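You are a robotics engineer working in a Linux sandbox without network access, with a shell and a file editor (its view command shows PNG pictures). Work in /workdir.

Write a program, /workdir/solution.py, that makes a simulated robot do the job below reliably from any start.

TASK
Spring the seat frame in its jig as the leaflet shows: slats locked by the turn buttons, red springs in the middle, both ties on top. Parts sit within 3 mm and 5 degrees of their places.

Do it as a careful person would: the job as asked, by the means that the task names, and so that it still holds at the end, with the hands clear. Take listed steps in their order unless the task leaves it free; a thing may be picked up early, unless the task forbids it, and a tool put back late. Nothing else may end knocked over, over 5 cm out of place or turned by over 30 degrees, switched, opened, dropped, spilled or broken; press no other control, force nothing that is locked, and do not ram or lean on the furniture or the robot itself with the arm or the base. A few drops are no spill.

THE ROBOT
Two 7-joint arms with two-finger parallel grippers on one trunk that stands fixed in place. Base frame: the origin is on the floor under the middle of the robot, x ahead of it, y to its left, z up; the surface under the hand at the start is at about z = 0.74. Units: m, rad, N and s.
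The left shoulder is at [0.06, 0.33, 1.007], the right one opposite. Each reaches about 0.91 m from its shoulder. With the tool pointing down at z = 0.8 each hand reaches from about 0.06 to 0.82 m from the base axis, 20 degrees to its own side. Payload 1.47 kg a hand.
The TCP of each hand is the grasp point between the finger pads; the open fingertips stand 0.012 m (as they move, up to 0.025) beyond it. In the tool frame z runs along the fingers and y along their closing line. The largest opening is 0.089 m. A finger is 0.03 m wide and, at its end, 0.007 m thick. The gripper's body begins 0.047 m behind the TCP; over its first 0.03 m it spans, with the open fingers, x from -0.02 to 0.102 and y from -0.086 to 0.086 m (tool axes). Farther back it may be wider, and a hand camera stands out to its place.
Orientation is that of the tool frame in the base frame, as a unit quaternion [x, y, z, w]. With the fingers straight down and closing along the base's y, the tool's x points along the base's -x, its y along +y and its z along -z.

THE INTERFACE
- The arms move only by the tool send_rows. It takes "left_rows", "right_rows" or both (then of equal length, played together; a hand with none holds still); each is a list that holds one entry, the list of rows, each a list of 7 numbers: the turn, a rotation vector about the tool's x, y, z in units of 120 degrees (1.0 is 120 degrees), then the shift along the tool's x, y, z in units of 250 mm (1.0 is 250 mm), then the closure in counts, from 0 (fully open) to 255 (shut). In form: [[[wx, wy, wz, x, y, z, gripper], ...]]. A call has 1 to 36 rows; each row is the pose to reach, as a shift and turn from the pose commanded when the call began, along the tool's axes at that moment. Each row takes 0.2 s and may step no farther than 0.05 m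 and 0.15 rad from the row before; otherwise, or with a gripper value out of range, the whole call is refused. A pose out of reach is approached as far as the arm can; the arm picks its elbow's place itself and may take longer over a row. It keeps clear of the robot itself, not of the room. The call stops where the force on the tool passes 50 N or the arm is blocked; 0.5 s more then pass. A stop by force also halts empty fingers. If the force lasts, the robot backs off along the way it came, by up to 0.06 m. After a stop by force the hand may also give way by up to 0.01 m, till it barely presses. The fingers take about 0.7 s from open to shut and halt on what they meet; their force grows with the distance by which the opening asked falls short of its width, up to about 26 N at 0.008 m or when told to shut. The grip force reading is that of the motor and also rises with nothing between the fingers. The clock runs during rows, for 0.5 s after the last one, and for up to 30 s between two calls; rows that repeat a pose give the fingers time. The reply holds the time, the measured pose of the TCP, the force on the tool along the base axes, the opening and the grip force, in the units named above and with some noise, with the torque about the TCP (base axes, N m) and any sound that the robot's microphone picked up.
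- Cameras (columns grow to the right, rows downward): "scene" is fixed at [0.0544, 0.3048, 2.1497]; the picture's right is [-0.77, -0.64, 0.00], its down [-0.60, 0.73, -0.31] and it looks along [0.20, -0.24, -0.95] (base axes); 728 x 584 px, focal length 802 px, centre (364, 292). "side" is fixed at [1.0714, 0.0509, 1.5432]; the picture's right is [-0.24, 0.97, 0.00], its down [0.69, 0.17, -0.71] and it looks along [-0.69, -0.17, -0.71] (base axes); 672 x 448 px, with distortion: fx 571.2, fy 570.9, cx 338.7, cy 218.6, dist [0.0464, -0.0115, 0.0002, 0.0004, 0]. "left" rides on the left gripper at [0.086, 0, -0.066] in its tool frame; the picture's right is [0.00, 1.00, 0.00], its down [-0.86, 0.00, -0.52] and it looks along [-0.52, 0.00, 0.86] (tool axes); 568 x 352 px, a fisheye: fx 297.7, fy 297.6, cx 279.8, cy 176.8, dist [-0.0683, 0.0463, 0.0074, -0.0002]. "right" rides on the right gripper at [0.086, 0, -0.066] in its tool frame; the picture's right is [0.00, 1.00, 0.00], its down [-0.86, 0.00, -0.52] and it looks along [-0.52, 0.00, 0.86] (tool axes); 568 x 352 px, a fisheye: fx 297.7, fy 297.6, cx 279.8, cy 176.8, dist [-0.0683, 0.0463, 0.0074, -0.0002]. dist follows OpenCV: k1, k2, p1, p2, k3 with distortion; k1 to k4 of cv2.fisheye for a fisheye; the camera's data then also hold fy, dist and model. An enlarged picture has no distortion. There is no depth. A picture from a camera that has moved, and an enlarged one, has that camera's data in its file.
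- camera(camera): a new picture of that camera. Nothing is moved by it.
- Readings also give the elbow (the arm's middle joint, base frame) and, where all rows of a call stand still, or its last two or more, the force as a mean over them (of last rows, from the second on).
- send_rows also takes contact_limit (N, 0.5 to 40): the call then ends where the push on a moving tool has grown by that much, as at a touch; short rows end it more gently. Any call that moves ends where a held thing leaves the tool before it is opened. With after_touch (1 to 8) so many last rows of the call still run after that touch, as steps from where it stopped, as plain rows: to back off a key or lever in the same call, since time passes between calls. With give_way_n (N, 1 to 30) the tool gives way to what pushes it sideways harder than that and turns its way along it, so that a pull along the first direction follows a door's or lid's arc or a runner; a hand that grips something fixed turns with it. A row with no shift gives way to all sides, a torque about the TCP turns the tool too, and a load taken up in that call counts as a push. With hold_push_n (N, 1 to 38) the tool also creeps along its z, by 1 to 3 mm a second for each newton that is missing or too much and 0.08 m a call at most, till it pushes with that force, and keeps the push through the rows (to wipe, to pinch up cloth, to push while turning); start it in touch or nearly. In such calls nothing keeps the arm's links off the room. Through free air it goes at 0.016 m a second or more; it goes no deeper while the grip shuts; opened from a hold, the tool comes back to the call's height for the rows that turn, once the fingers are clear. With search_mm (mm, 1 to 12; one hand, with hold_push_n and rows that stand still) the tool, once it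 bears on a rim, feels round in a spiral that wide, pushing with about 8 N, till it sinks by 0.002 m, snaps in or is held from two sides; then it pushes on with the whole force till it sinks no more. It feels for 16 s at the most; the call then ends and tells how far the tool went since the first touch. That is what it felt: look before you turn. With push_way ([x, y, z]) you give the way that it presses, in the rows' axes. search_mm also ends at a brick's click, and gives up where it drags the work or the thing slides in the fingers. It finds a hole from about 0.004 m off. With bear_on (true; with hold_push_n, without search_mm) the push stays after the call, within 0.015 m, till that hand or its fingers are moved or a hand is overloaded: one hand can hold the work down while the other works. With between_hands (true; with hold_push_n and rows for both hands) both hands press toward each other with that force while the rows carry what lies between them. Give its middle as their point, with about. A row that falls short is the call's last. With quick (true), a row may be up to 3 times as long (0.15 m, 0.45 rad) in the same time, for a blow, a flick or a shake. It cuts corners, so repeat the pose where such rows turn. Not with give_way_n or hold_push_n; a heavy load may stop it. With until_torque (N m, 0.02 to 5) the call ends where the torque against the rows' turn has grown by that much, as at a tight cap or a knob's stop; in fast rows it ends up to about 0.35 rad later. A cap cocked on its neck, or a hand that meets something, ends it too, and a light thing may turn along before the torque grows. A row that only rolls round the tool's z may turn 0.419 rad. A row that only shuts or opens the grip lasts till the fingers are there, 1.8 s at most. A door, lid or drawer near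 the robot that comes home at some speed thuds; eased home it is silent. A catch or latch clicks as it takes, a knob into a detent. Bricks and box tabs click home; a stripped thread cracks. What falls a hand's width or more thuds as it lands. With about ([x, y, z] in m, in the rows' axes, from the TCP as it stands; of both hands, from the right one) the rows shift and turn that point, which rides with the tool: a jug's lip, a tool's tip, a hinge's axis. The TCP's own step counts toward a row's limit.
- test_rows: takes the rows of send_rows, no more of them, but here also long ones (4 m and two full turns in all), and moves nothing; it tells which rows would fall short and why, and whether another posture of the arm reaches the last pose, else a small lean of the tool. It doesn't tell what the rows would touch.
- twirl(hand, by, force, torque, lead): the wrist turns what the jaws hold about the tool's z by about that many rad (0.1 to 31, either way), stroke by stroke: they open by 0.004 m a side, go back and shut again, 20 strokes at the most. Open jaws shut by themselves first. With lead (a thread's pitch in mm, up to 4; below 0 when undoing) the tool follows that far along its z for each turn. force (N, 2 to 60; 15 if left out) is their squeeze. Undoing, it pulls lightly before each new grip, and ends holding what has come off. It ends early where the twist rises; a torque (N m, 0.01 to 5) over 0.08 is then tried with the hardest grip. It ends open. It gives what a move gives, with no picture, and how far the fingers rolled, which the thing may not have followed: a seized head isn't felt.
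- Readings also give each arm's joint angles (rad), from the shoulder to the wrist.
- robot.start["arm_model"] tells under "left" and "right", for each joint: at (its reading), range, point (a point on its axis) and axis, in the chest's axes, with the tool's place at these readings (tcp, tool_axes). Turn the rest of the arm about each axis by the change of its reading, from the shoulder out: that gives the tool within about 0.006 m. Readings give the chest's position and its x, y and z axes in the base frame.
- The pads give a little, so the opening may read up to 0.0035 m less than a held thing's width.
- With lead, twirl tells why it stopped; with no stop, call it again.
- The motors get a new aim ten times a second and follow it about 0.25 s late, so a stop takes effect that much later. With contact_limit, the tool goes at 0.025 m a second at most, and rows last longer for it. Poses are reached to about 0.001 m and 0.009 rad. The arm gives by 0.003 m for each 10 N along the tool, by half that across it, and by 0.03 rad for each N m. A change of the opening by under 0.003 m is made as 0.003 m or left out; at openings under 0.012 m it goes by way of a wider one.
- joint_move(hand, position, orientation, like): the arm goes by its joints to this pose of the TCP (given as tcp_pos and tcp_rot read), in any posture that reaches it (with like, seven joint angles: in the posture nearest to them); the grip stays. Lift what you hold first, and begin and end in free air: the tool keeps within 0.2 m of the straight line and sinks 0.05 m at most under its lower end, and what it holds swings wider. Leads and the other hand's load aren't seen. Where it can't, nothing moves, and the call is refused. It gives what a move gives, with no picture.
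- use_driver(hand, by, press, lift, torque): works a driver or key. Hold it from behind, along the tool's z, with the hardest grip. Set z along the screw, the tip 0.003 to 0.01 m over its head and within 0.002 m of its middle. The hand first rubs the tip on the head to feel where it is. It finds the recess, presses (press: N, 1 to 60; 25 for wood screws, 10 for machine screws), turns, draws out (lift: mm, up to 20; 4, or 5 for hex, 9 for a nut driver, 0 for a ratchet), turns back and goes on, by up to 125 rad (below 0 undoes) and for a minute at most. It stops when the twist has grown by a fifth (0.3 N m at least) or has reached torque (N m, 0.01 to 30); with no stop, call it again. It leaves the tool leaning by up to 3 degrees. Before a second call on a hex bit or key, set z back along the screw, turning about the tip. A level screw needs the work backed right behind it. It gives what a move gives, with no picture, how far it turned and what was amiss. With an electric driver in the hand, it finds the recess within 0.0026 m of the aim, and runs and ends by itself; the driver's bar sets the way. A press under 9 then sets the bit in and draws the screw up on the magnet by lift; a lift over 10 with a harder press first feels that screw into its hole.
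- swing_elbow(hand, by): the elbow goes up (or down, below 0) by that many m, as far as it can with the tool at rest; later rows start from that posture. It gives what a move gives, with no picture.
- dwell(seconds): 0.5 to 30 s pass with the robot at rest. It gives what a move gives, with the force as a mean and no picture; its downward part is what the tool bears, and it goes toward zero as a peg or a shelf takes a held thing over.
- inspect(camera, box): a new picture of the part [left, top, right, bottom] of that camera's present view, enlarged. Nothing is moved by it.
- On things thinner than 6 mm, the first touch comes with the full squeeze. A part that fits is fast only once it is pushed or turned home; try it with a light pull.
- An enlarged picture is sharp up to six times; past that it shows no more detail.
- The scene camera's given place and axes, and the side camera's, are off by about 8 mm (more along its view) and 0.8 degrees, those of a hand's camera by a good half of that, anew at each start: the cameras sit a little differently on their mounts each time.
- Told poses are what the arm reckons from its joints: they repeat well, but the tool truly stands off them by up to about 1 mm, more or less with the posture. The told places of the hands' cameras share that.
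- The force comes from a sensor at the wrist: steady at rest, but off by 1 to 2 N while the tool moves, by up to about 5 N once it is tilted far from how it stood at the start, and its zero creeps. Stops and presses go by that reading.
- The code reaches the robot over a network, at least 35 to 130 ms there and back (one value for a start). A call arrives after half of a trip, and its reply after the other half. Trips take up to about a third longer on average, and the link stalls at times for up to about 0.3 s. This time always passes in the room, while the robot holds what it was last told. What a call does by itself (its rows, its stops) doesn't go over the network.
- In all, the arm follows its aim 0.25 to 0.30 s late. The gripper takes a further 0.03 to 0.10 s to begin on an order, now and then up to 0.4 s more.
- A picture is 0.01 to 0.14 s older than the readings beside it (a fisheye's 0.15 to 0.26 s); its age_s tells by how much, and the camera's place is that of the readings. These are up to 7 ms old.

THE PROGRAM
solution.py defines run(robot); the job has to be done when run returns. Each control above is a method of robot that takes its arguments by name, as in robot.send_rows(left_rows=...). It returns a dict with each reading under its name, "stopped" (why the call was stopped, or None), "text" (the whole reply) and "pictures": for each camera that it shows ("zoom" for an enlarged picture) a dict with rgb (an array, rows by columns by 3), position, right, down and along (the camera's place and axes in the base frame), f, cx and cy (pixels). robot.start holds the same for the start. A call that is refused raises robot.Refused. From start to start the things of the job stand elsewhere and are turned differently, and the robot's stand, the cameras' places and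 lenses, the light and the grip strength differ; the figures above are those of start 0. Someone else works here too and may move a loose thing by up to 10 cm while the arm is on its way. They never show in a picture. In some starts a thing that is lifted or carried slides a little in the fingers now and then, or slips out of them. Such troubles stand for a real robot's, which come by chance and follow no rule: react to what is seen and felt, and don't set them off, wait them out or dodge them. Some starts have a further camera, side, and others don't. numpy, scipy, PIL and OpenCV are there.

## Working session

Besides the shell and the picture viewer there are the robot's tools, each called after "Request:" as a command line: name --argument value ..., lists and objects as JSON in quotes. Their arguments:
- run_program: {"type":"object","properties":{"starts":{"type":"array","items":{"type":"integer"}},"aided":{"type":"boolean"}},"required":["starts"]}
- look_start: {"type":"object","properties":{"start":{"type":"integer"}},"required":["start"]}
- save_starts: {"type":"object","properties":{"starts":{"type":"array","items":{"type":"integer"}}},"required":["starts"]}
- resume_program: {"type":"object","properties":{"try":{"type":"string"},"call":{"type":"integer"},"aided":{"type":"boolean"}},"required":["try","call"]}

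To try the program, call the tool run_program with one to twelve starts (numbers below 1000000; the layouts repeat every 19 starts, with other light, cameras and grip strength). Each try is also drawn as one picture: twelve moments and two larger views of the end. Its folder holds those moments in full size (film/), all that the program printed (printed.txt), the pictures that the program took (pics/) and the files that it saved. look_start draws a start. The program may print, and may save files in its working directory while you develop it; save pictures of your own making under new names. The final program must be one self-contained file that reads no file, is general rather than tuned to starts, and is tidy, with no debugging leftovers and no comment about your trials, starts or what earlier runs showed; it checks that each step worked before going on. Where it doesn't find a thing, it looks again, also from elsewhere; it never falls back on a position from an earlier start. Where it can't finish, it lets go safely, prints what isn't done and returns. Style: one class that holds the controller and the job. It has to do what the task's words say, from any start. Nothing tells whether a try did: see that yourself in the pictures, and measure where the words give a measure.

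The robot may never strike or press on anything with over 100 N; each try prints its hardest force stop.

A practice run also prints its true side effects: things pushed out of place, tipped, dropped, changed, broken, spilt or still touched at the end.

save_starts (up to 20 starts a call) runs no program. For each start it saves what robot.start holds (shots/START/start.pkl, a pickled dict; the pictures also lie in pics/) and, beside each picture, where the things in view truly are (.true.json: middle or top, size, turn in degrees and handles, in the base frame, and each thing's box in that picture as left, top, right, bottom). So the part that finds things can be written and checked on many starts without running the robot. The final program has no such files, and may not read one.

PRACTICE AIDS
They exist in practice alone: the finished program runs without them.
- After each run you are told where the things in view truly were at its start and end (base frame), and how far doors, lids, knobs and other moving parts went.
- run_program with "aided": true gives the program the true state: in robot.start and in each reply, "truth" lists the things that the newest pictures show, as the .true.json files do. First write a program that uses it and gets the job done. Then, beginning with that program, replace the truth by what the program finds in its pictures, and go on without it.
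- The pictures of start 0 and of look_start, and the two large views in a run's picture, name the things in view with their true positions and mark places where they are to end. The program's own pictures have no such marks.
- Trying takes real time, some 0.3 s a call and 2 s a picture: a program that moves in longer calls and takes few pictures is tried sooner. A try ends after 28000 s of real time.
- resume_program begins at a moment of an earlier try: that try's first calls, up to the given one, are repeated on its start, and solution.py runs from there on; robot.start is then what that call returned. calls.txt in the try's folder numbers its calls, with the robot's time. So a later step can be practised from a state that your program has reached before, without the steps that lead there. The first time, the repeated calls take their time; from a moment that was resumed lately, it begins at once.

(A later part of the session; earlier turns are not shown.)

```bash
cd /workdir && cat dev/p2_fit.py dev/p3_hand.py
```

```text
# ---------------------------------------------------------------- pictures

FAIR_MATCH = 0.47
RANDOM = np.random.default_rng(0)


def make_view(picture, jig, fix=np.eye(4)):
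    """A pinhole picture in jig axes: its told pose, its corrected pose and its colour channels."""
    told = pose(picture["position"])
    axes = np.array([picture["right"], picture["down"], picture["along"]], float).T
    told[:3, :3] = Rotation.from_matrix(axes).as_matrix()
    told = np.linalg.inv(jig) @ told
    rgb = cv2.GaussianBlur(np.asarray(picture["rgb"], np.float32), (0, 0), 0.7)
    return Record(rgb=rgb, channels=colour_channels(rgb), told=told, pose=told @ fix, f=picture["f"],
                  centre=np.array([picture["cx"], picture["cy"]]) - 0.5,
                  hidden=np.zeros(rgb.shape[:2], np.uint8), taken=np.zeros(rgb.shape[:2], np.uint8))


def project(view, points):
    """Pixels and depths of points."""
    local = (points - view.pose[:3, 3]) @ view.pose[:3, :3]
    depth = np.maximum(local[..., 2], 1e-3)
    return view.f * local[..., :2] / depth[..., None] + view.centre, depth


def sample(image, pixels, outside=0):
    pixels = np.clip(pixels, -9999, 9999).astype(np.float32)
    return cv2.remap(image, pixels, None, cv2.INTER_LINEAR, borderValue=outside)


def flagged(mask, pixels):
    """Which of these pixels are set in the mask or lie outside the picture."""
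    height, width = mask.shape
    column, row = np.round(np.clip(pixels, -1, 9999)).astype(int).T
    inside = (column > 2) & (row > 2) & (column < width - 3) & (row < height - 3)
    return ~inside | (mask[row.clip(0, height - 1), column.clip(0, width - 1)] > 0)


def hide(view, points, margin):
    """Marks the convex hull of these points as out of sight."""
    hull = cv2.convexHull(np.clip(project(view, points)[0], -9999, 9999).astype(np.int32))
    cv2.fillConvexPoly(view.hidden, hull, 1)
    cv2.polylines(view.hidden, [hull], True, 1, 2 * margin)


def claim(views, model, matrix):
    """Marks a thing's outline as explained, so that no second thing is found on it."""
    points, width = (model.wire, 2.7 * MM) if hasattr(model, "wire") else (model.top, 4.5 * MM)
    for view in views:
        pixels, depth = project(view, carry(matrix, points))
        for pixel, radius in zip(np.clip(pixels, -999, 9999), width * view.f / np.maximum(depth, 0.05)):
            cv2.circle(view.taken, tuple(int(p + 0.5) for p in pixel), int(radius + 0.5), 1, -1)


def probe(view, model, matrix, reach):
    """Looks across the model's outline for edges (for wire: ridges) within reach of it.

    Gives for each sample in sight how far off the feature lies, how that distance changes
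    with the pose, the size of a pixel there and the feature's strength.
    """
    eye = carry(np.linalg.inv(matrix), view.pose[:3, 3])
    is_wire = hasattr(model, "wire")
    if is_wire:
        points, tangents, usable = model.wire, model.tangent, True
        channel = np.full(len(points), model.channel)
    else:
        near = (model.out * (eye - model.top)).sum(1) > 0
        points, usable = np.where(near[:, None], model.foot, model.top), ~(near & model.far_only)
        tangents, channel = np.cross(UP, model.out) * np.sign(eye[2]), model.channel
    pixels, depth = project(view, carry(matrix, points))
    usable = usable & ~flagged(view.hidden, pixels) & (depth > 0.02)
    if not usable.any():
        return None
    points, tangents, channel, pixels, depth = (a[usable] for a in (points, tangents, channel, pixels, depth))
    along = project(view, carry(matrix, points + 0.1 * MM * tangents))[0] - pixels
    along /= np.linalg.norm(along, axis=1, keepdims=True) + 1e-12
    across = np.c_[-along[:, 1], along[:, 0]]
    scale = view.f / depth
    span = np.maximum(reach * scale, 2.0)
    steps = np.linspace(-1, 1, 25)
    offsets = span[:, None] * steps
    width = np.maximum(WIRE * scale * 1.5, 2.0) if is_wire else np.maximum(span / 12, 1.0)
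    taps = ((-1, -0.5), (0, 1), (1, -0.5)) if is_wire else ((-1, 1), (1, -1))
    response = np.zeros(offsets.shape, np.float32)
    for index in np.unique(channel):
        rows, total = channel == index, 0
        for (tap, weight), slide in product(taps, (-1, 1)):
            where = (offsets[rows] + tap * width[rows, None])[..., None] * across[rows, None]
            where += (pixels[rows] + slide * along[rows])[:, None]
            total = total + weight / 2 * sample(view.channels[index], where)
        response[rows] = np.linalg.norm(total, axis=2) if index == CONTRAST else total
    peaks = (response[:, 1:-1] >= response[:, :-2]) & (response[:, 1:-1] > response[:, 2:])
    best = np.argmax(response[:, 1:-1] * peaks * np.exp(-steps[1:-1] ** 2), axis=1) + 1
    rows = np.arange(len(best))
    before, strength, after = (response[rows, best + k] for k in (-1, 0, 1))
    fraction = np.clip(0.5 * (before - after) / np.minimum(before - 2 * strength + after, -1e-6), -1, 1)
    ray = (pixels - view.centre) / view.f
    pull = np.c_[across, -(across * ray).sum(1)] @ view.pose[:3, :3].T @ matrix[:3, :3]
    return Record(miss=(steps[best] + fraction / 12) * span / scale, slope=np.c_[pull, np.cross(points, pull)],
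                  pixel=1 / scale, strength=strength * peaks[rows, best - 1], usable=usable, pixels=pixels,
                  free=~flagged(view.taken, pixels))


def fit(views, model, start, sigma, reach=4 * MM):
    """The pose near the start, held to it by sigma, at which the model meets the pictures.

    With it come the share of the outline that was in sight, the share of that which
    matched, the share that matched and is not claimed by another thing, and the
    information matrix.
    """
    matrix, stiffness = start, np.diag(1 / sigma ** 2)
    spans = [reach]
    while spans[-1] > 1.2 * MM:
        spans.append(spans[-1] * 0.7)
    for span in spans + spans[-1:]:
        probes = [p for p in (probe(view, model, matrix, span) for view in views) if p]
        if not probes:
            return Record(pose=start, seen=0.0, match=0.0, own=0.0, information=np.zeros((6, 6)))
        found = joined(probes)
        trust = np.clip((found.strength - 3) / 12, 0, 1)
        noise = np.maximum(span / 4, 0.5 * found.pixel)
        step, drift = np.zeros(6), gap(start, matrix)
        for softness in (3, 2, 1, 1):
            left = (found.miss - found.slope @ step) / (softness * noise)
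            weight = trust / (1 + left ** 2) ** 2 / (2 * noise) ** 2
            information = found.slope.T @ (found.slope * weight[:, None])
            step = np.linalg.solve(information + stiffness,
                                   found.slope.T @ (weight * found.miss) - stiffness @ drift)
        matrix = matrix @ nudge(step)
    close = abs(found.miss - found.slope @ step) < np.maximum(0.6 * MM, found.pixel)
    matched = close & (found.strength > 7)
    return Record(pose=matrix, seen=np.any([p.usable for p in probes], axis=0).mean(), match=matched.mean(),
                  own=(matched & found.free).mean(), information=information)


def refit(views, model, start, sigma, pitch, reach=2 * MM):
    """A fit near the start, or one pitch along from it where clearly more of the outline matches."""
    fits = [fit(views, model, start @ flat(shift), sigma, reach) for shift in ((0, pitch, -pitch) if pitch else (0,))]
    return max(fits, key=lambda found: found.own * found.seen * (1.08 if found is fits[0] else 1))


def wire_map(view, channel):
    """Where the picture shows unclaimed wire of this colour, from 0 to 1."""
    ridges = cv2.morphologyEx(view.channels[channel], cv2.MORPH_TOPHAT, np.ones((17, 17), np.uint8))
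    coloured = view.channels[channel] > 0
    return np.clip((ridges - 12) / 25, 0, 1) * coloured * (view.hidden == 0) * (view.taken == 0)


def scorer(views, model, near, slack):
    """A quick rating of many poses of the model near a point, forgiving errors up to the slack."""
    if hasattr(model, "wire"):
        points = model.wire[::3]
        maps = []
        for view in views:
            wire = wire_map(view, model.channel)
            blur = 0.5 * slack * view.f / np.linalg.norm(near - view.pose[:3, 3])
            maps.append(cv2.GaussianBlur(wire, (0, 0), blur) - 0.5 * cv2.GaussianBlur(wire, (0, 0), 4 * blur))
    else:
        chosen = np.flatnonzero(~model.fine)
        chosen = chosen[::len(chosen) // 60 + 1]
        points = np.vstack([model.top[chosen] + side * slack * model.out[chosen] for side in (-1, 1)])
        channel = model.channel[chosen]
        maps = [{c: np.where((view.hidden | view.taken)[..., None], np.nan, np.atleast_3d(view.channels[c]))
                 for c in set(channel)} for view in views]
    points = np.c_[points, np.ones(len(points))].astype(np.float32)

    def evidence(view, images, poses):
        local = (np.linalg.inv(view.pose)[:3] @ poses).astype(np.float32).reshape(-1, 4) @ points.T
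        x, y, z = np.moveaxis(local.reshape(len(poses), 3, -1), 1, 0)
        scale = np.float32(view.f) / np.maximum(z, np.float32(0.02))
        pixels = cv2.merge([x * scale + np.float32(view.centre[0]), y * scale + np.float32(view.centre[1])])
        if hasattr(model, "wire"):
            return sample(images, pixels, -0.1)
        inner, outer = np.split(pixels, 2, axis=1)
        steps = [sample(images[c], inner[:, channel == c], np.nan) - sample(images[c], outer[:, channel == c], np.nan)
                 for c in images]
        steps = [np.linalg.norm(step, axis=2) if step.ndim == 3 else step for step in steps]
        return np.fmin(np.fmax(np.hstack(steps) / 25, 0), 1)

    def rate(poses):
        return np.concatenate([np.max([evidence(view, images, poses[k:k + 4000])
                                       for view, images in zip(views, maps)], axis=0).mean(1)
                               for k in range(0, len(poses), 4000)])
    return rate


def distinct(poses, scores, count, spacing):
    """The best poses, no two of them closer together than the spacing."""
    marks = (poses[:, :3] @ np.array([[0, 0.04, 0], [0, 0, 0], [0, 0, 0.04], [1, 1, 1]])).reshape(-1, 9)
    left, chosen = np.argsort(-scores)[:20000], []
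    while len(left) and len(chosen) < count:
        chosen.append(left[0])
        left = left[abs(marks[left] - marks[left[0]]).max(1) > spacing]
    return poses[chosen], scores[chosen]


def search(views, model, guesses, sigma, slack=3 * MM, count=6):
    """Fits of the model, best first, that grow from the most promising of many guessed poses."""
    if not len(guesses):
        return []
    rate = scorer(views, model, np.median(guesses[:, :3, 3], axis=0), slack)
    poses, scores = distinct(guesses, rate(guesses), 10 * count, 2 * slack)
    jitter = np.minimum(sigma, slack / np.array([1, 1, 1, 0.04, 0.04, 0.04]))
    for size in (0.8, 0.6, 0.4, 0.25):
        trials = poses[:, None] @ shaken(jitter * size, 60)
        rated = rate(trials.reshape(-1, 4, 4)).reshape(len(poses), -1)
        poses, scores = trials[np.arange(len(poses)), rated.argmax(1)], rated.max(1)
    fits = [fit(views, model, start, sigma, 1.3 * slack) for start in distinct(poses, scores, count, 2 * slack)[0]]
    return sorted(fits, key=merit, reverse=True)


def merit(found):
    return found.own * min(1.0, 3 * found.seen)


def shaken(sigma, count):
    """Random small poses, the first of them none at all."""
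    return nudge(np.r_[np.zeros((1, 6)), RANDOM.normal(size=(count - 1, 6)) * sigma])


def spots(low, high, step):
    """A grid of horizontal positions."""
    return np.stack(np.meshgrid(*(np.arange(a, b + step / 2, step) for a, b in zip(low, high))), -1).reshape(-1, 2)


def scattered(positions, attitudes):
    """Each of these poses shifted to each of these horizontal positions."""
    poses = np.tile(np.array(attitudes, np.float32), (len(positions), 1, 1, 1))
    poses[:, :, :2, 3] += positions[:, None]
    return poses.reshape(-1, 4, 4)


def find_parts(views, kind, missing):
    """Poses of unclaimed parts of a kind in views from one eye: resting level, else anyhow."""
    eye, resting = views[0].pose[:3, 3], BOARD - kind.base
    positions = spots((-0.3, -0.9), (0.45, 0.9), 3 * MM if kind.round else 6 * MM)
    promise = np.zeros(len(positions))
    for view in views:
        pixels = project(view, np.c_[positions, np.full(len(positions), resting)])[0]
        here = ~flagged(view.hidden, pixels)
        if kind.round:
            size = int(0.04 * view.f / np.linalg.norm(eye - (0, 0, resting))) + 1
            density = cv2.blur(wire_map(view, kind.model.channel), (size, size))
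            promise[here] = np.maximum(promise[here], density[tuple(np.round(pixels[here]).astype(int).T[::-1])])
        else:
            promise[here] = 1
    positions = np.r_[positions[promise > 0.06], [(0, 0)]]

    def tumbled(leads):
        """Guesses on the lines of sight through the leads, at any height and tilted."""
        if kind.round:
            guesses = scattered(positions, [flat(z=resting)])[RANDOM.integers(len(positions), size=300000)]
            tilt = np.where(RANDOM.random(len(guesses)) < 0.5, 0, RANDOM.random(len(guesses)))
            angles = np.c_[RANDOM.uniform(0, 7, len(tilt)), np.arccos(tilt), RANDOM.uniform(0, 7, len(tilt))]
            guesses[:, :3, :3] = Rotation.from_euler("ZYZ", angles).as_matrix()
        else:
            shakes = shaken(spread((6, 6, 0), (18, 10, 3)), 10000)
            guesses = np.concatenate([found.pose @ shakes for found in leads])
        heights = RANDOM.uniform(TABLE - 0.7 * kind.base, 0.06 if kind.round else 0.09, len(guesses))
        sight = guesses[:, :3, 3] - eye
        guesses[:, :3, 3] = eye + sight * ((heights - eye[2]) / sight[:, 2])[:, None]
        return guesses

    turns = [flat(yaw=a * DEG) for a in (range(0, 360, 60) if kind.round else range(0, 180, 5))]
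    level = np.r_[scattered(positions, [raised(turn, resting) for turn in turns]),
                  [place @ turn for place in kind.places for turn in turns]]
    poses = []
    while len(poses) < missing:
        before = len(poses)
        leads = search(views, kind.model, level, kind.sigma, count=10)
        if merit(leads[0]) < kind.sure:
            loose = spread((5, 5, 30), (10, 10, 30 if kind.round else 3))
            leads = sorted(leads[:1] + search(views, kind.model, tumbled(leads[:4]), loose), key=merit)[-1:]
        for lead in leads:
            found = refit(views, kind.model, lead.pose, kind.sigma, kind.pitch)
            if len(poses) < missing and merit(found) > (kind.sure if len(poses) > before else FAIR_MATCH):
                poses.append(upright(kind, found.pose))
                claim(views, kind.model, found.pose)
        if len(poses) == before:
            break
    return poses


def button_angle(views, index, frame=np.eye(4)):
    """How far a button is turned, clockwise from above; None if it can't be made out."""
    model, sigma = button_model(), spread((1.2, 1.2, 0.5), (0.2, 0.2, 5))
    guesses = np.array([frame @ flat(*BUTTONS[index], 0, -angle) for angle in np.linspace(0, LOCKED, 19)])
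    fits = search(views, model, guesses, sigma, count=3) + [fit(views, model, end, sigma) for end in guesses[[0, -1]]]
    found = max(fits, key=merit)
    if merit(found) < FAIR_MATCH:
        return None
    angle = wrap(heading(frame) - heading(found.pose) - LOCKED / 2, np.pi) + LOCKED / 2
    return 0.0 if angle < 5 * DEG else LOCKED if angle > LOCKED - 5 * DEG else angle

# ---------------------------------------------------------------- the hands and their room

SIDE = {"left": 1, "right": -1}
SHOULDER = np.array([0.06, 0.33, 1.007])
WRIST = (0, 0, -0.265)
NEAREST, REACH, TRUNK = 0.28, 0.712, 0.24
WRIST_RANGE = 163 * DEG
WIDEST = 0.0889
SQUARE, CROSSWISE = 18 * DEG, 58 * DEG
HAND_BOX = [108, 0, 460, 352]
DOWN = np.diag([-1.0, 1.0, -1.0, 1.0])
ON_ITS_SIDE = pose((0, 0, SPRING_RADIUS - SPRING_HALF), (0, -np.pi / 2, 0))


def tool(x, y, z, yaw, pitch=0.0):
    """A tool pose with the fingers down; at yaw 0 they close along y, the camera toward -x."""
    return flat(x, y, z, yaw) @ DOWN @ pose(turn=(0, pitch, 0))


def tool_yaw(matrix):
    return np.arctan2(-matrix[0, 1], matrix[1, 1])


def backed(matrix, by):
    return matrix @ flat(z=-by)


def tip_length(opening):
    """How far the fingertips stand beyond the TCP."""
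    return np.interp(opening / MM, [0, 19, 30, 40, 54, 68, 89], [24.1, 24.8, 24.5, 23.8, 21.9, 18.7, 11.9]) * MM


def grasp_offset(kind):
    """The tool's pose in a part's axes when it holds the part."""
    return tool(0, 0, kind.grip_top - kind.bite + tip_length(kind.width), 0)


def tool_poses(kind, matrix, offset):
    """The tool poses that go with a part's pose, one for each turn that its symmetry allows."""
    return np.array([matrix @ flat(yaw=a * DEG) @ offset for a in range(0, 360, 10 if kind.round else 180)])


def grasps(kind, matrix):
    """Tool poses that grip a part.

    A slat is taken across its waist or, with no room beside it, lengthwise by a boss.
    A toppled spring is taken across an end ring, aslant or from above, or from end to end.
    """
    offset = grasp_offset(kind)
    if kind is SLAT:
        level = flat(*matrix[:3, 3], heading(matrix)) if lean(matrix) < 2 * DEG else matrix
        by_boss = [tool(x, 0, PLATE - 4.5 * MM + tip_length(2 * BOSS_RADIUS), np.pi / 2) for x in (-BOSS_X, BOSS_X)]
        return np.concatenate([tool_poses(kind, level, hold) for hold in (offset, *by_boss)])
    if not kind.round or lean(matrix) < SQUARE:
        return tool_poses(kind, matrix, offset)
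    poses, lying = [], lean(matrix) > 70 * DEG
    for end in (1, -1) if lying else (1,):
        axis = end * matrix[:3, 2]
        ring, yaw = matrix[:3, 3] + (SPRING_HALF - WIRE) * axis, np.arctan2(axis[1], axis[0])
        poses += [backed(tool(*ring, yaw + turn, pitch), offset[2, 3] - (SPRING_HALF - WIRE))
                  for turn, pitch in ((0, min(lean(matrix), 45 * DEG)), (0, 0), (np.pi, 0))]
        if lying:
            across = tool(*matrix[:3, 3], yaw - np.pi / 2) @ pose(turn=(-np.arcsin(axis[2]), 0, 0))
            poses.append(backed(across, SPRING_RADIUS - kind.bite + tip_length(2 * SPRING_HALF)))
    return np.array(poses)


def span(kind, held):
    """The width between the fingers of a part with this pose in the tool's axes."""
    if kind.round:
        return 2 * SPRING_HALF if abs(held[1, 2]) > 0.7 else kind.width
    return 2 * BOSS_RADIUS if abs(held[1, 0]) > 0.7 else kind.width


def gape(kind, held):
    """How far the fingers open for a part with this pose in the tool's axes."""
    return min(span(kind, held) + 2 * kind.gap, WIDEST)


def slant(held):
    """The angle between the tool's axis and that of a part with this pose in the tool's axes."""
    return np.arccos(min(abs(held[2, 2]), 1.0))


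def stance(kind, held):
    """The tool's pose, in the axes of a part standing on the board, for setting that part down.

    A spring held aslant is let go leaning, so that it rocks onto its base; one held
    crosswise is laid on its side.
    """
    offset = np.linalg.inv(DOWN @ upright(kind, DOWN @ held))
    if not kind.round or slant(held) < SQUARE:
        return offset
    tilt = np.pi / 2 if slant(held) > CROSSWISE else min(slant(held) - SQUARE, 24 * DEG)
    hinge = np.cross(UP, offset[:3, 2])
    lift = SPRING_HALF * (np.cos(tilt) - 1) + SPRING_RADIUS * np.sin(tilt)
    return pose(lift * UP, tilt * hinge / np.linalg.norm(hinge)) @ offset


def finger_sections(opening, side):
    """Corners of cross-sections of a finger, from its tip to the gripper's body, in tool axes."""
    tip, inner = tip_length(opening) / MM, opening / 2 / MM
    sections = [(13, inner, inner + 8, tip), (13, inner, inner + 14, tip - 22), (15, inner, inner + 24, tip - 44),
                (20, 12, max(inner + 42, 66), -47)]
    return [np.array([(x, side * y, z) for x in (-half, half) for y in (near, far)]) * MM
            for half, near, far, z in sections]


def hand_points(opening):
    """Points on the fingers, under the gripper's body and camera and round the wrist, in tool axes."""
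    points = [np.c_[spots((-0.02, -0.086), (0.102, 0.086), 0.0244), np.full(48, -0.047)]]
    points += [np.c_[circle(0, 0, 0.07, 16)[0], np.full(16, z)] for z in np.arange(-0.08, -0.25, -0.025)]
    for side in (-1, 1):
        sections = finger_sections(opening, side)
        for lower, upper in zip(sections, sections[1:]):
            for corners in (lower, (lower + upper) / 2):
                points += [corners, (corners[:2] + corners[2:]) / 2]
    return np.vstack(points)


def hide_hand(view, tcp, opening, margin):
    for side in (-1, 1):
        sections = finger_sections(opening, side)
        for lower, upper in zip(sections, sections[1:]):
            hide(view, carry(tcp, np.r_[lower, upper]), margin)
    view.hidden[int(0.92 * len(view.hidden)):] = 1


def solve_mount(sightings):
    """The hand camera's mounting error and the frame's pose that explain these sightings of it."""
    sigma = np.r_[spread(6, 0.5), spread((50, 50, 0.7), (0.03, 0.03, 10))]
    play = np.diag(spread(0.6, 0.2) ** 2)
    weights = [np.linalg.inv(np.linalg.cholesky(np.linalg.inv(found.information + np.eye(6)) + play))
               for _, found in sightings]

    def misfit(values):
        fix, frame = nudge(values[:6]), nudge(values[6:])
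        terms = [weight @ gap(view.told @ fix @ np.linalg.inv(view.pose) @ found.pose, frame)
                 for (view, found), weight in zip(sightings, weights)]
        return np.concatenate([values / sigma, *terms])

    values = least_squares(misfit, np.zeros(12), x_scale=MM, loss="soft_l1", f_scale=2).x
    return nudge(values[:6]), nudge(values[6:])


MAP_CELL, MAP_CORNER, MAP_SHAPE = 2 * MM, np.array([-0.5, -1.0]), (550, 1000)
SWEEPS = solid([(x, y, 25 * MM, 0, 0) for x, y in BUTTONS])
FIXTURE = solid([(x, y, 11 * MM, 0, 0) for x, y in oblong(*(FRAME_HALF - RAIL / 2), 8 * MM, 0)[0]]
                + [(x, y, 7 * MM, -12 * MM, -12 * MM) for x, y in oblong(*(FRAME_HALF + 6 * MM), 8 * MM, 0)[0]]
                + [(x, y, 3 * MM, 10 * MM, 10 * MM) for x, y in product((-PIN_X, PIN_X), SLAT_Y)])
RESTS = solid([(x * MM, y * MM, 7 * MM, 0, 0) for x in (-76, 76) for y in (-14, -5, 5, 14)])


def map_cells(points):
    cells = np.round((points[..., :2] - MAP_CORNER) / MAP_CELL).astype(int)
    return cells[..., 0].clip(0, MAP_SHAPE[0] - 1), cells[..., 1].clip(0, MAP_SHAPE[1] - 1)


def height_map(clouds, margin):
    """The heights of table, board, leaflet and these point clouds, widened by the margin."""
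    x, y = np.moveaxis(np.indices(MAP_SHAPE).T.swapaxes(0, 1) * MAP_CELL + MAP_CORNER, 2, 0)
    (x0, y0), (x1, y1) = BOARD_CORNERS
    heights = np.where((x > x0) & (x < x1) & (y > y0) & (y < y1), BOARD, TABLE)
    heights = np.where((x > x1) & (abs(y) < 0.36), np.minimum(TABLE + 1.73 * (x - x1), 0.24), heights)
    points = np.vstack(clouds)
    np.maximum.at(heights, map_cells(points), points[:, 2])
    size = 2 * round(margin / MAP_CELL) + 1
    return cv2.dilate(heights, cv2.getStructuringElement(cv2.MORPH_ELLIPSE, (size, size)))


def intrusion(heights, poses, points):
    """For each pose, how deep the deepest of these points lies under the height map."""
    moved = points @ np.swapaxes(poses[:, :3, :3], 1, 2) + poses[:, None, :3, 3]
    return (heights[map_cells(moved)] - moved[..., 2]).max(1)


def off_board(positions, margin):
    """How far positions lie outside the board, less a margin all round."""
    low, high = BOARD_CORNERS
    return np.maximum(np.maximum(low + margin - positions, positions - high + margin), 0).sum(-1)


def paced(poses, step, rate):
    """Evenly timed poses along a path, at most a step and a turn of this rate apart."""
    gaps = np.array([gap(a, b) for a, b in zip(poses, poses[1:])])
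    cost = np.maximum(np.linalg.norm(gaps[:, :3], axis=1) / step, np.linalg.norm(gaps[:, 3:], axis=1) / rate)
    clock = np.r_[0, np.cumsum(cost + 1e-9)]
    marks = np.interp(np.linspace(0, clock[-1], int(clock[-1]) + 2)[1:], clock, np.arange(len(clock)))
    legs = np.minimum(marks.astype(int), len(gaps) - 1)
    return [poses[k] @ nudge(gaps[k] * (mark - k)) for k, mark in zip(legs, marks)]
```

```bash
cd /workdir && sed -n 1,380p dev/p4_job.py
```

```text
# ---------------------------------------------------------------- the controller and the job

class Setback(Exception):
    """A step went wrong in a way that a fresh look and another attempt may mend."""


class SeatSpringer:
    """Drives the robot through the leaflet's steps. Its poses are in jig axes.

    Each camera has its own idea of where the jig stands, which takes up that camera's or
    that arm's errors. One hand at a time works over the board; the other waits beside it.
    """

    def __init__(self, robot):
        self.robot = robot
        self.reading = robot.start
        self.jig = dict.fromkeys(("scene", *SIDE), flat(z=TABLE_HEIGHT - TABLE))
        self.mount = {}
        self.drift = {hand: np.zeros(6) for hand in SIDE}
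        self.closure = dict.fromkeys(SIDE, 0)
        self.parked = set()
        self.frame_found = False
        self.parts = []
        self.rests = []
        self.buttons = [0.0] * len(BUTTONS)
        self.load = None
        self.cramped = None
        self.misses = []
        self.surveyed_for = None

    # ------------------------------------------------------------ readings and reach

    def tcp(self, hand):
        turn = Rotation.from_quat(self.reading[f"{hand}_tcp_rot"]).as_rotvec()
        return np.linalg.inv(self.jig[hand]) @ pose(self.reading[f"{hand}_tcp_pos"], turn)

    def opening(self, hand):
        return self.reading[f"{hand}_grip_width"]

    def arm(self, hand, tcp):
        """The line from the shoulder to the wrist with the tool at this pose."""
        return carry(tcp, WRIST) - carry(np.linalg.inv(self.jig[hand]), SHOULDER * (1, SIDE[hand], 1))

    def overreach(self, hand, tcp):
        return max(0.0, np.linalg.norm(self.arm(hand, tcp)) - REACH)

    def azimuth(self, hand, tcp):
        x, y, _ = self.arm(hand, tcp)
        return np.arctan2(y, x)

    def wrist_angle(self, hand, tcp):
        """Where the last joint would stand with the tool at this pose."""
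        now = self.tcp(hand)
        change = tool_yaw(tcp) - tool_yaw(now) - self.azimuth(hand, tcp) + self.azimuth(hand, now)
        return wrap(self.reading[f"{hand}_joint angles"][6] + SIDE[hand] * change)

    def swing(self, hand, tcp):
        """The turn about the vertical to this pose, the way round that the wrist allows."""
        joint_turn = self.wrist_angle(hand, tcp) - self.reading[f"{hand}_joint angles"][6]
        return SIDE[hand] * joint_turn + wrap(self.azimuth(hand, tcp) - self.azimuth(hand, self.tcp(hand)))

    def leaned(self, hand, tcp):
        """The pose leaned outward about the fingertips as far as the arm's reach demands."""
        angle, azimuth = min(self.overreach(hand, tcp) / 0.27, 8 * DEG), self.azimuth(hand, tcp)
        tips = pose(carry(tcp, (0, 0, 0.024)))
        return tips @ pose(turn=angle * np.array([np.sin(azimuth), -np.cos(azimuth), 0])) @ np.linalg.inv(tips) @ tcp

    def strain(self, hand, tcp):
        """A cost for poses too far or too near for the arm, or near the ends of the wrist's ranges."""
        wrist, azimuth = abs(self.wrist_angle(hand, tcp)), self.azimuth(hand, tcp)
        inward = -tcp[:2, 2] @ (np.cos(azimuth), np.sin(azimuth))
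        folded = max(0, NEAREST - np.linalg.norm(self.arm(hand, tcp)), TRUNK - carry(self.jig[hand] @ tcp, WRIST)[0])
        return (100 * (self.overreach(hand, tcp) + folded) + 12 * max(0, inward - 0.15)
                + 20 * max(0, wrist - WRIST_RANGE) + max(0, wrist - 140 * DEG) / 4)

    def reaches(self, hand, kind, matrix):
        return self.overreach(hand, raised(flat(*matrix[:3, 3]) @ grasp_offset(kind), 0.02)) == 0

    def obstacles(self, margin, parts=None):
        clouds = [part.cloud() for part in (self.parts if parts is None else parts)]
        return height_map([FIXTURE, SWEEPS + BUTTON_TOP * UP, *self.rests, *clouds], margin)

    def costs(self, hand, poses, points, parts=None):
        """How strained these tool poses are, and how cramped for a hand with these points."""
        cost = np.array([self.strain(hand, tcp) + 0.03 * abs(self.swing(hand, tcp)) for tcp in poses])
        for margin, weight in ((2 * MM, 2.0), (6 * MM, 0.5), (12 * MM, 0.2)):
            depth = np.maximum(intrusion(self.obstacles(margin, parts), poses, points), 0)
            cost += weight * (np.minimum(depth / (10 * MM), 1.5) + depth / (40 * MM))
        return cost

    def plan_grasp(self, hands, part):
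        """The best hand and tool pose for gripping a part, and the loose parts in their way."""
        options = grasps(part.kind, part.pose)
        holds = np.linalg.inv(options) @ part.pose
        points = np.array([hand_points(gape(part.kind, held)) for held in holds])
        seated = [other for other in self.parts if other is not part and is_seated(other)]
        loose = [other for other in self.parts if other is not part and other not in seated]
        bare = np.maximum(intrusion(self.obstacles(2 * MM, []), options, points), 0)
        hinders = [intrusion(self.obstacles(2 * MM, [other]), options, points) > bare + 4 * MM for other in loose]
        awkward = np.array([2 * slant(held) + 2 * (slant(held) > CROSSWISE or span(part.kind, held) != part.kind.width)
                            for held in holds])
        tried = np.array([sum(abs(tcp - miss)[:3].max() < 0.25 and apart(tcp, miss) < 0.02 for miss in self.misses)
                          for tcp in options])
        table = np.array([self.costs(hand, options, points, seated + loose) + self.costs(hand, options, points, seated)
                          + sum(hinders) + awkward + 4 * tried for hand in hands])
        row, best = np.unravel_index(table.argmin(), table.shape)
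        return hands[row], options[best], [other for other, hinder in zip(loose, hinders) if hinder[best]]

    # ------------------------------------------------------------ motion

    def note(self, reply):
        """Keeps a reply's readings, and makes sure that the load is still in the fingers."""
        self.reading = reply
        if self.load and self.opening(self.load.hand) < 4 * MM:
            name, self.load = self.load.part.kind.name, None
            raise Setback(f"a {name} slipped out of the fingers")

    def follow(self, hand, poses, **limits):
        """Sends the hand through these poses, one a row. Tells whether a limit ended the move."""
        for first in range(0, len(poses), 24):
            batch = poses[first:first + 24] + poses[-1:] * (2 if first + 24 >= len(poses) else 0)
            steps = [gap(self.tcp(hand), target) for target in batch]
            rows = [[*(step[3:] / (120 * DEG)).tolist(), *(step[:3] / 0.25).tolist(), self.closure[hand]]
                    for step in steps]
            self.note(self.robot.send_rows(**{f"{hand}_rows": [rows]}, **limits))
            if self.reading["stopped"]:
                if limits:
                    return True
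                raise Setback(self.reading["stopped"])
            error = gap(self.tcp(hand), batch[-1])
            if np.linalg.norm(error[:3]) > 12 * MM or np.linalg.norm(error[3:]) > 4 * DEG:
                raise Setback(f"the {hand} arm fell short")
        return False

    def move(self, hand, target, step=0.02):
        self.follow(hand, paced([self.tcp(hand), target], step, 0.08))

    def settle(self, hand, target):
        """Moves to the target and takes out what error the arm leaves."""
        for _ in range(4):
            self.move(hand, target, 0.01)
            error = gap(self.tcp(hand), target)
            if np.linalg.norm(error[:2]) + 0.1 * abs(error[5]) < 0.6 * MM:
                break

    def approach(self, hand, target, slow):
        """Moves straight toward the target, its last stretch slowly. Tells whether it touched."""
        start = self.tcp(hand)
        way = gap(start, target)
        brake = start @ nudge(way * max(0.0, 1 - slow / max(np.linalg.norm(way[:3]), 1e-6)))
        poses = paced([start, brake], 4 * MM, 0.03) + paced([brake, target], 1.5 * MM, 0.03)
        return self.follow(hand, poses, contact_limit=4)

    def set_jaws(self, hand, opening, wait=True):
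        self.closure[hand] = int(np.clip(round(255 * (1 - opening / WIDEST)), 0, 255))
        if wait:
            self.note(self.robot.send_rows(**{f"{hand}_rows": [[[0] * 6 + [self.closure[hand]]]]}))

    def grip(self, hand, width):
        """Shuts the fingers. Tells whether they have met something of this width."""
        self.set_jaws(hand, 0)
        return 0.72 * width < self.opening(hand) < width + 4 * MM

    def route(self, hand, goal, bow, timing):
        """Poses on an arc to the goal, turning early (timing 1), evenly (0) or late (-1)."""
        start, swing = self.tcp(hand), self.swing(hand, goal)
        way = goal[:3, 3] - start[:3, 3]
        share = np.linspace(0, 1, 41)[:, None]
        turned = np.clip(share * (1 + abs(timing)) + min(timing, 0), 0, 1)
        poses = (nudge(turned * (0, 0, 0, 0, 0, swing)) @ start
                 @ nudge(turned * np.r_[0, 0, 0, gap(start, flat(yaw=-swing) @ goal)[3:]]))
        poses[:, :3, 3] = start[:3, 3] + share * way + 4 * share * (1 - share) * bow * np.cross(UP, way)
        return poses

    def travel(self, hand, goal):
        """Goes up, clear of all known things to above the goal, and down to it.

        A load is carried no higher than it has to be and over the board, in case it falls.
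        """
        start, load = self.tcp(hand), self.load if self.load and self.load.hand == hand else None
        points = hand_points(max(self.opening(hand), WIDEST * (1 - self.closure[hand] / 255)))
        if load:
            points = np.r_[points, carry(load.held, load.part.kind.body[::3])]
        heights = self.obstacles(8 * MM if load else 20 * MM)
        if not load:
            heights = np.maximum(heights, 0.05)
        options = []
        for bow, timing in product((0, 0.12, -0.12, 0.25, -0.25, 0.4, -0.4), (0, 1, -1)) if load else [(0, 0)]:
            poses = self.route(hand, goal, bow, timing)
            need = poses[:, 2, 3] + intrusion(heights, poses, points) + 17 * MM
            need[[0, -1]] = np.maximum(need[[0, -1]], (start[2, 3], goal[2, 3]))
            run = np.r_[0, np.cumsum(np.linalg.norm(np.diff(poses[:, :2, 3], axis=0), axis=1))]
            slope = 1.0 if load else 0.3
            poses[:, 2, 3] = (need - slope * abs(run[:, None] - run)).max(1)
            exposure = poses[:, 2, 3] - min(start[2, 3], goal[2, 3]) + 2 * off_board(poses[:, :2, 3], 0.03) + 0.05
            reach = max(self.overreach(hand, tcp) for tcp in poses[::4])
            options.append((exposure.mean() * (run[-1] + 0.2) + reach + 0.001 * abs(timing), poses))
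        poses = [self.leaned(hand, tcp) for tcp in min(options, key=lambda option: option[0])[1]]
        step, rate = (0.022, 0.09) if load else (0.04, 0.12)
        self.follow(hand, paced([start, poses[0]], 0.6 * step, rate) + paced(poses, step, rate)
                    + paced([poses[-1], self.leaned(hand, goal)], 0.6 * step, rate))

    def park(self, hand):
        """Takes the hand out of the overhead camera's way and gives the arm its usual posture."""
        if hand in self.parked:
            return
        rest = tool(0.2, 0.62 * SIDE[hand], 1.08, np.pi)
        in_jig = np.linalg.inv(self.jig[hand]) @ rest
        if self.frame_found:
            self.travel(hand, in_jig)
        bearing = SIDE[hand] * (self.azimuth(hand, in_jig) + heading(self.jig[hand]))
        self.note(self.robot.joint_move(hand=hand, position=rest[:3, 3].tolist(),
                                        orientation=Rotation.from_matrix(rest[:3, :3]).as_quat().tolist(),
                                        like=[-bearing, -0.5, 0.0, 2.2, 0.0, 1.45, -bearing]))
        if self.reading["stopped"]:
            raise Setback(self.reading["stopped"])
        self.parked.add(hand)

    def engage(self, hand):
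        """Makes this the working hand, with the other one out of its way."""
        for other in SIDE.keys() - {hand}:
            self.park(other)
        self.parked.discard(hand)

    # ------------------------------------------------------------ looking

    def look(self, hand):
        """A picture from a hand's camera, taken once the arm has come to rest."""
        self.note(self.robot.dwell(seconds=0.5))
        picture = self.robot.inspect(camera=hand, box=HAND_BOX)["pictures"]["zoom"]
        view = make_view(picture, self.jig[hand], self.mount.get(hand, np.eye(4)))
        hide_hand(view, self.tcp(hand), self.opening(hand), 6 if hand in self.mount else 22)
        return view

    def look_from(self, hand, x, y, z, yaw, pitch):
        """A picture from this pose, or from as near to it as the arm reaches."""
        self.engage(hand)
        goal = tool(x, y, z, yaw, pitch)
        arm = self.arm(hand, goal) * (1, 1, 0)
        goal[:3, 3] -= arm / np.linalg.norm(arm) * 1.1 * self.overreach(hand, goal)
        self.set_jaws(hand, WIDEST, wait=False)
        self.travel(hand, goal)
        return self.look(hand)

    def overhead(self, centres):
        """Enlarged overhead pictures round these points of the jig."""
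        whole = make_view(self.robot.start["pictures"]["scene"], self.jig["scene"])
        size, views = np.array(whole.hidden.shape[::-1]), []
        for centre in centres:
            pixel, depth = project(whole, np.array([*centre, 0.0]))
            half = 0.21 * whole.f / depth * size / size.min()
            if np.all((pixel > -half / 2) & (pixel < size + half / 2)):
                middle = np.clip(pixel, half, size - half)
                box = np.r_[middle - half, middle + half].astype(int).tolist()
                views.append(make_view(self.robot.inspect(camera="scene", box=box)["pictures"]["zoom"],
                                       self.jig["scene"]))
        return views

    def fixture_model(self, unknown_button=None):
        angles = [None if index == unknown_button else angle for index, angle in enumerate(self.buttons)]
        return frame_model(angles, [y for y, place in zip(SLAT_Y, SLAT.places) if self.filled(SLAT, place)])

    def local_frame(self, hand, view, unknown_button=None):
        """The frame's pose in a hand's picture: it has play in the jig, and the arm has its errors."""
        expected, sigma = nudge(self.drift[hand]), spread((1, 1, 0.6), (0.08, 0.08, 0.25))
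        found = fit([view], self.fixture_model(unknown_button), expected, sigma)
        if found.match < 0.33 or found.seen < 0.1:
            return expected
        self.drift[hand] += 0.4 * gap(expected, found.pose)
        return found.pose

    def find_frame(self):
        """Finds the seat frame from overhead, else with a hand's camera."""
        for hand in SIDE:
            self.park(hand)
        model = self.fixture_model()
        guesses = scattered(spots((0.25, -0.45), (0.85, 0.45), 0.01), [flat(yaw=a * DEG) for a in range(-90, 90, 4)])
        for camera in ("scene", *SIDE):
            if camera == "scene":
                view = make_view(self.robot.camera(camera=camera)["pictures"][camera], self.jig[camera])
            else:
                view = self.look_from(camera, 0.45, 0.1 * SIDE[camera], 0.3, np.pi, 30 * DEG)
            found = search([view], model, guesses, spread(15, 1), 6 * MM, 3)[0]
            if merit(found) > 0.55:
                break
        else:
            raise Setback("the seat frame is not in sight")
        frame = self.jig[camera] @ found.pose
        self.jig = dict.fromkeys(self.jig, flat(*frame[:2, 3], TABLE_HEIGHT - TABLE, wrap(heading(frame), np.pi)))
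        self.frame_found = True
        self.register_overhead()

    def register_overhead(self):
        guesses = scattered(spots((-0.04, -0.04), (0.04, 0.04), 4 * MM), [flat(yaw=a * DEG) for a in (-1, 0, 1)])
        views, model = self.overhead([(0, 0)]), self.fixture_model()
        found = search(views, model, guesses, spread(15, 0.8), 4 * MM, 3)[0]
        if found.match > 0.55:
            self.jig["scene"] = self.jig["scene"] @ fit(views, model, found.pose, spread(15, 0.8)).pose

    def calibrate(self, hand):
        """Finds the hand camera's true mount and the frame's place from all round the frame."""
        model, sightings, mount, frame = self.fixture_model(), [], np.eye(4), np.eye(4)
        for x, z, yaw, pitch in ((-0.04, 0.115, 180, 30), (0, 0.135, 190, 0), (0, 0.135, 100, 0), (0, 0.135, 15, 0)):
            view = self.look_from(hand, x, 0, z, SIDE[hand] * yaw * DEG, pitch * DEG)
            view.pose = view.told @ mount
            guesses = frame @ shaken(spread((8, 8, 5) if sightings else (18, 18, 6), (0.4, 0.4, 0.8)), 6000)
            found = search([view], model, guesses, spread(8, 1), count=3)[0]
            if merit(found) > 0.6:
                sightings.append((view, fit([view], model, found.pose, spread(8, 1), 2 * MM)))
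                mount, frame = solve_mount(sightings)
        if len(sightings) < 3:
            raise Setback(f"the {hand} camera can't make out the frame")
        self.mount[hand], self.jig[hand] = mount, self.jig[hand] @ frame

    def outlooks(self):
        """Sets of views of the work place: from overhead, then farther afield, then by hand."""
        yield self.overhead([(-0.03, y) for y in (-0.39, -0.13, 0.13, 0.39)])
        yield self.overhead([(-0.03, -0.7), (-0.03, 0.7), (0.28, -0.4), (0.28, 0.4)])
        for hand, y in product(SIDE, (0.42, 0.22, 0.02)):
            yield [self.look_from(hand, -0.1, y * SIDE[hand], 0.22, np.pi, 30 * DEG)]

    def survey(self, wanted):
        """Brings the list of parts up to date; looks on from elsewhere while wanted ones are missing."""
        for hand in SIDE:
            self.park(hand)
        outlooks = self.outlooks()
        views = next(outlooks)
        for kind in reversed(KINDS):
            self.parts = [part for part in self.parts if part.kind is not kind or self.still_there(views, part)]
            self.discover(views, kind)
            while kind is wanted and self.missing(kind) and (farther := next(outlooks, None)) is not None:
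                self.discover(farther, kind)
        if not any(part.kind.round and is_seated(part) for part in self.parts):
            for index, known in enumerate(self.buttons):
                angle = button_angle(views, index)
                if angle is not None and abs(angle - known) > 20 * DEG:
                    self.buttons[index] = angle
        if not self.rests:
            self.rests = [carry(flat(*part.pose[:2, 3], BOARD + 8 * MM, heading(part.pose)), RESTS)
                          for part in self.parts if part.kind is SLAT]

    def discover(self, views, kind):
        """Adds the missing parts of a kind that these views show."""
        if views and self.missing(kind):
            for part in self.parts:
                if part.kind.round == kind.round:
                    claim(views, part.kind.model, part.pose)
            self.parts += [Part(kind, matrix) for matrix in find_parts(views, kind, self.missing(kind))]
            for view in views:
                view.taken[:] = 0

    def still_there(self, views, part):
        """Whether a known part is where it was, as far as these views can tell."""
        if is_seated(part) and self.covered(part):
            return True
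        found = refit(views, part.kind.model, part.pose, spread((3, 3, 0.5), (1, 1, 5)), part.kind.pitch, 4 * MM)
        return found.seen < 0.5 or (found.match > FAIR_MATCH and apart(part.pose, found.pose) < 4.5 * MM)

    # ------------------------------------------------------------ the state of the job

    def missing(self, kind):
        return len(kind.places) - sum(part.kind is kind for part in self.parts)

    def filled(self, kind, place):
        return any(part.kind is kind and sits_at(part, place) for part in self.parts)

    def empty_places(self, kind):
        return [place for place in kind.places if not self.filled(kind, place)]

    def open_buttons(self):
        return [index for index, angle in enumerate(self.buttons) if angle < LOCKED]

    def covered(self, part):
        """Whether a part is hidden from above by another one, or is a slat locked in."""
        locked_in = part.kind is SLAT and not self.open_buttons()
        return locked_in or any(lies_over(other, part) for other in self.parts)

    def undone(self):
        """The leaflet's steps that are not done yet, in order, each with what it lacks."""
```

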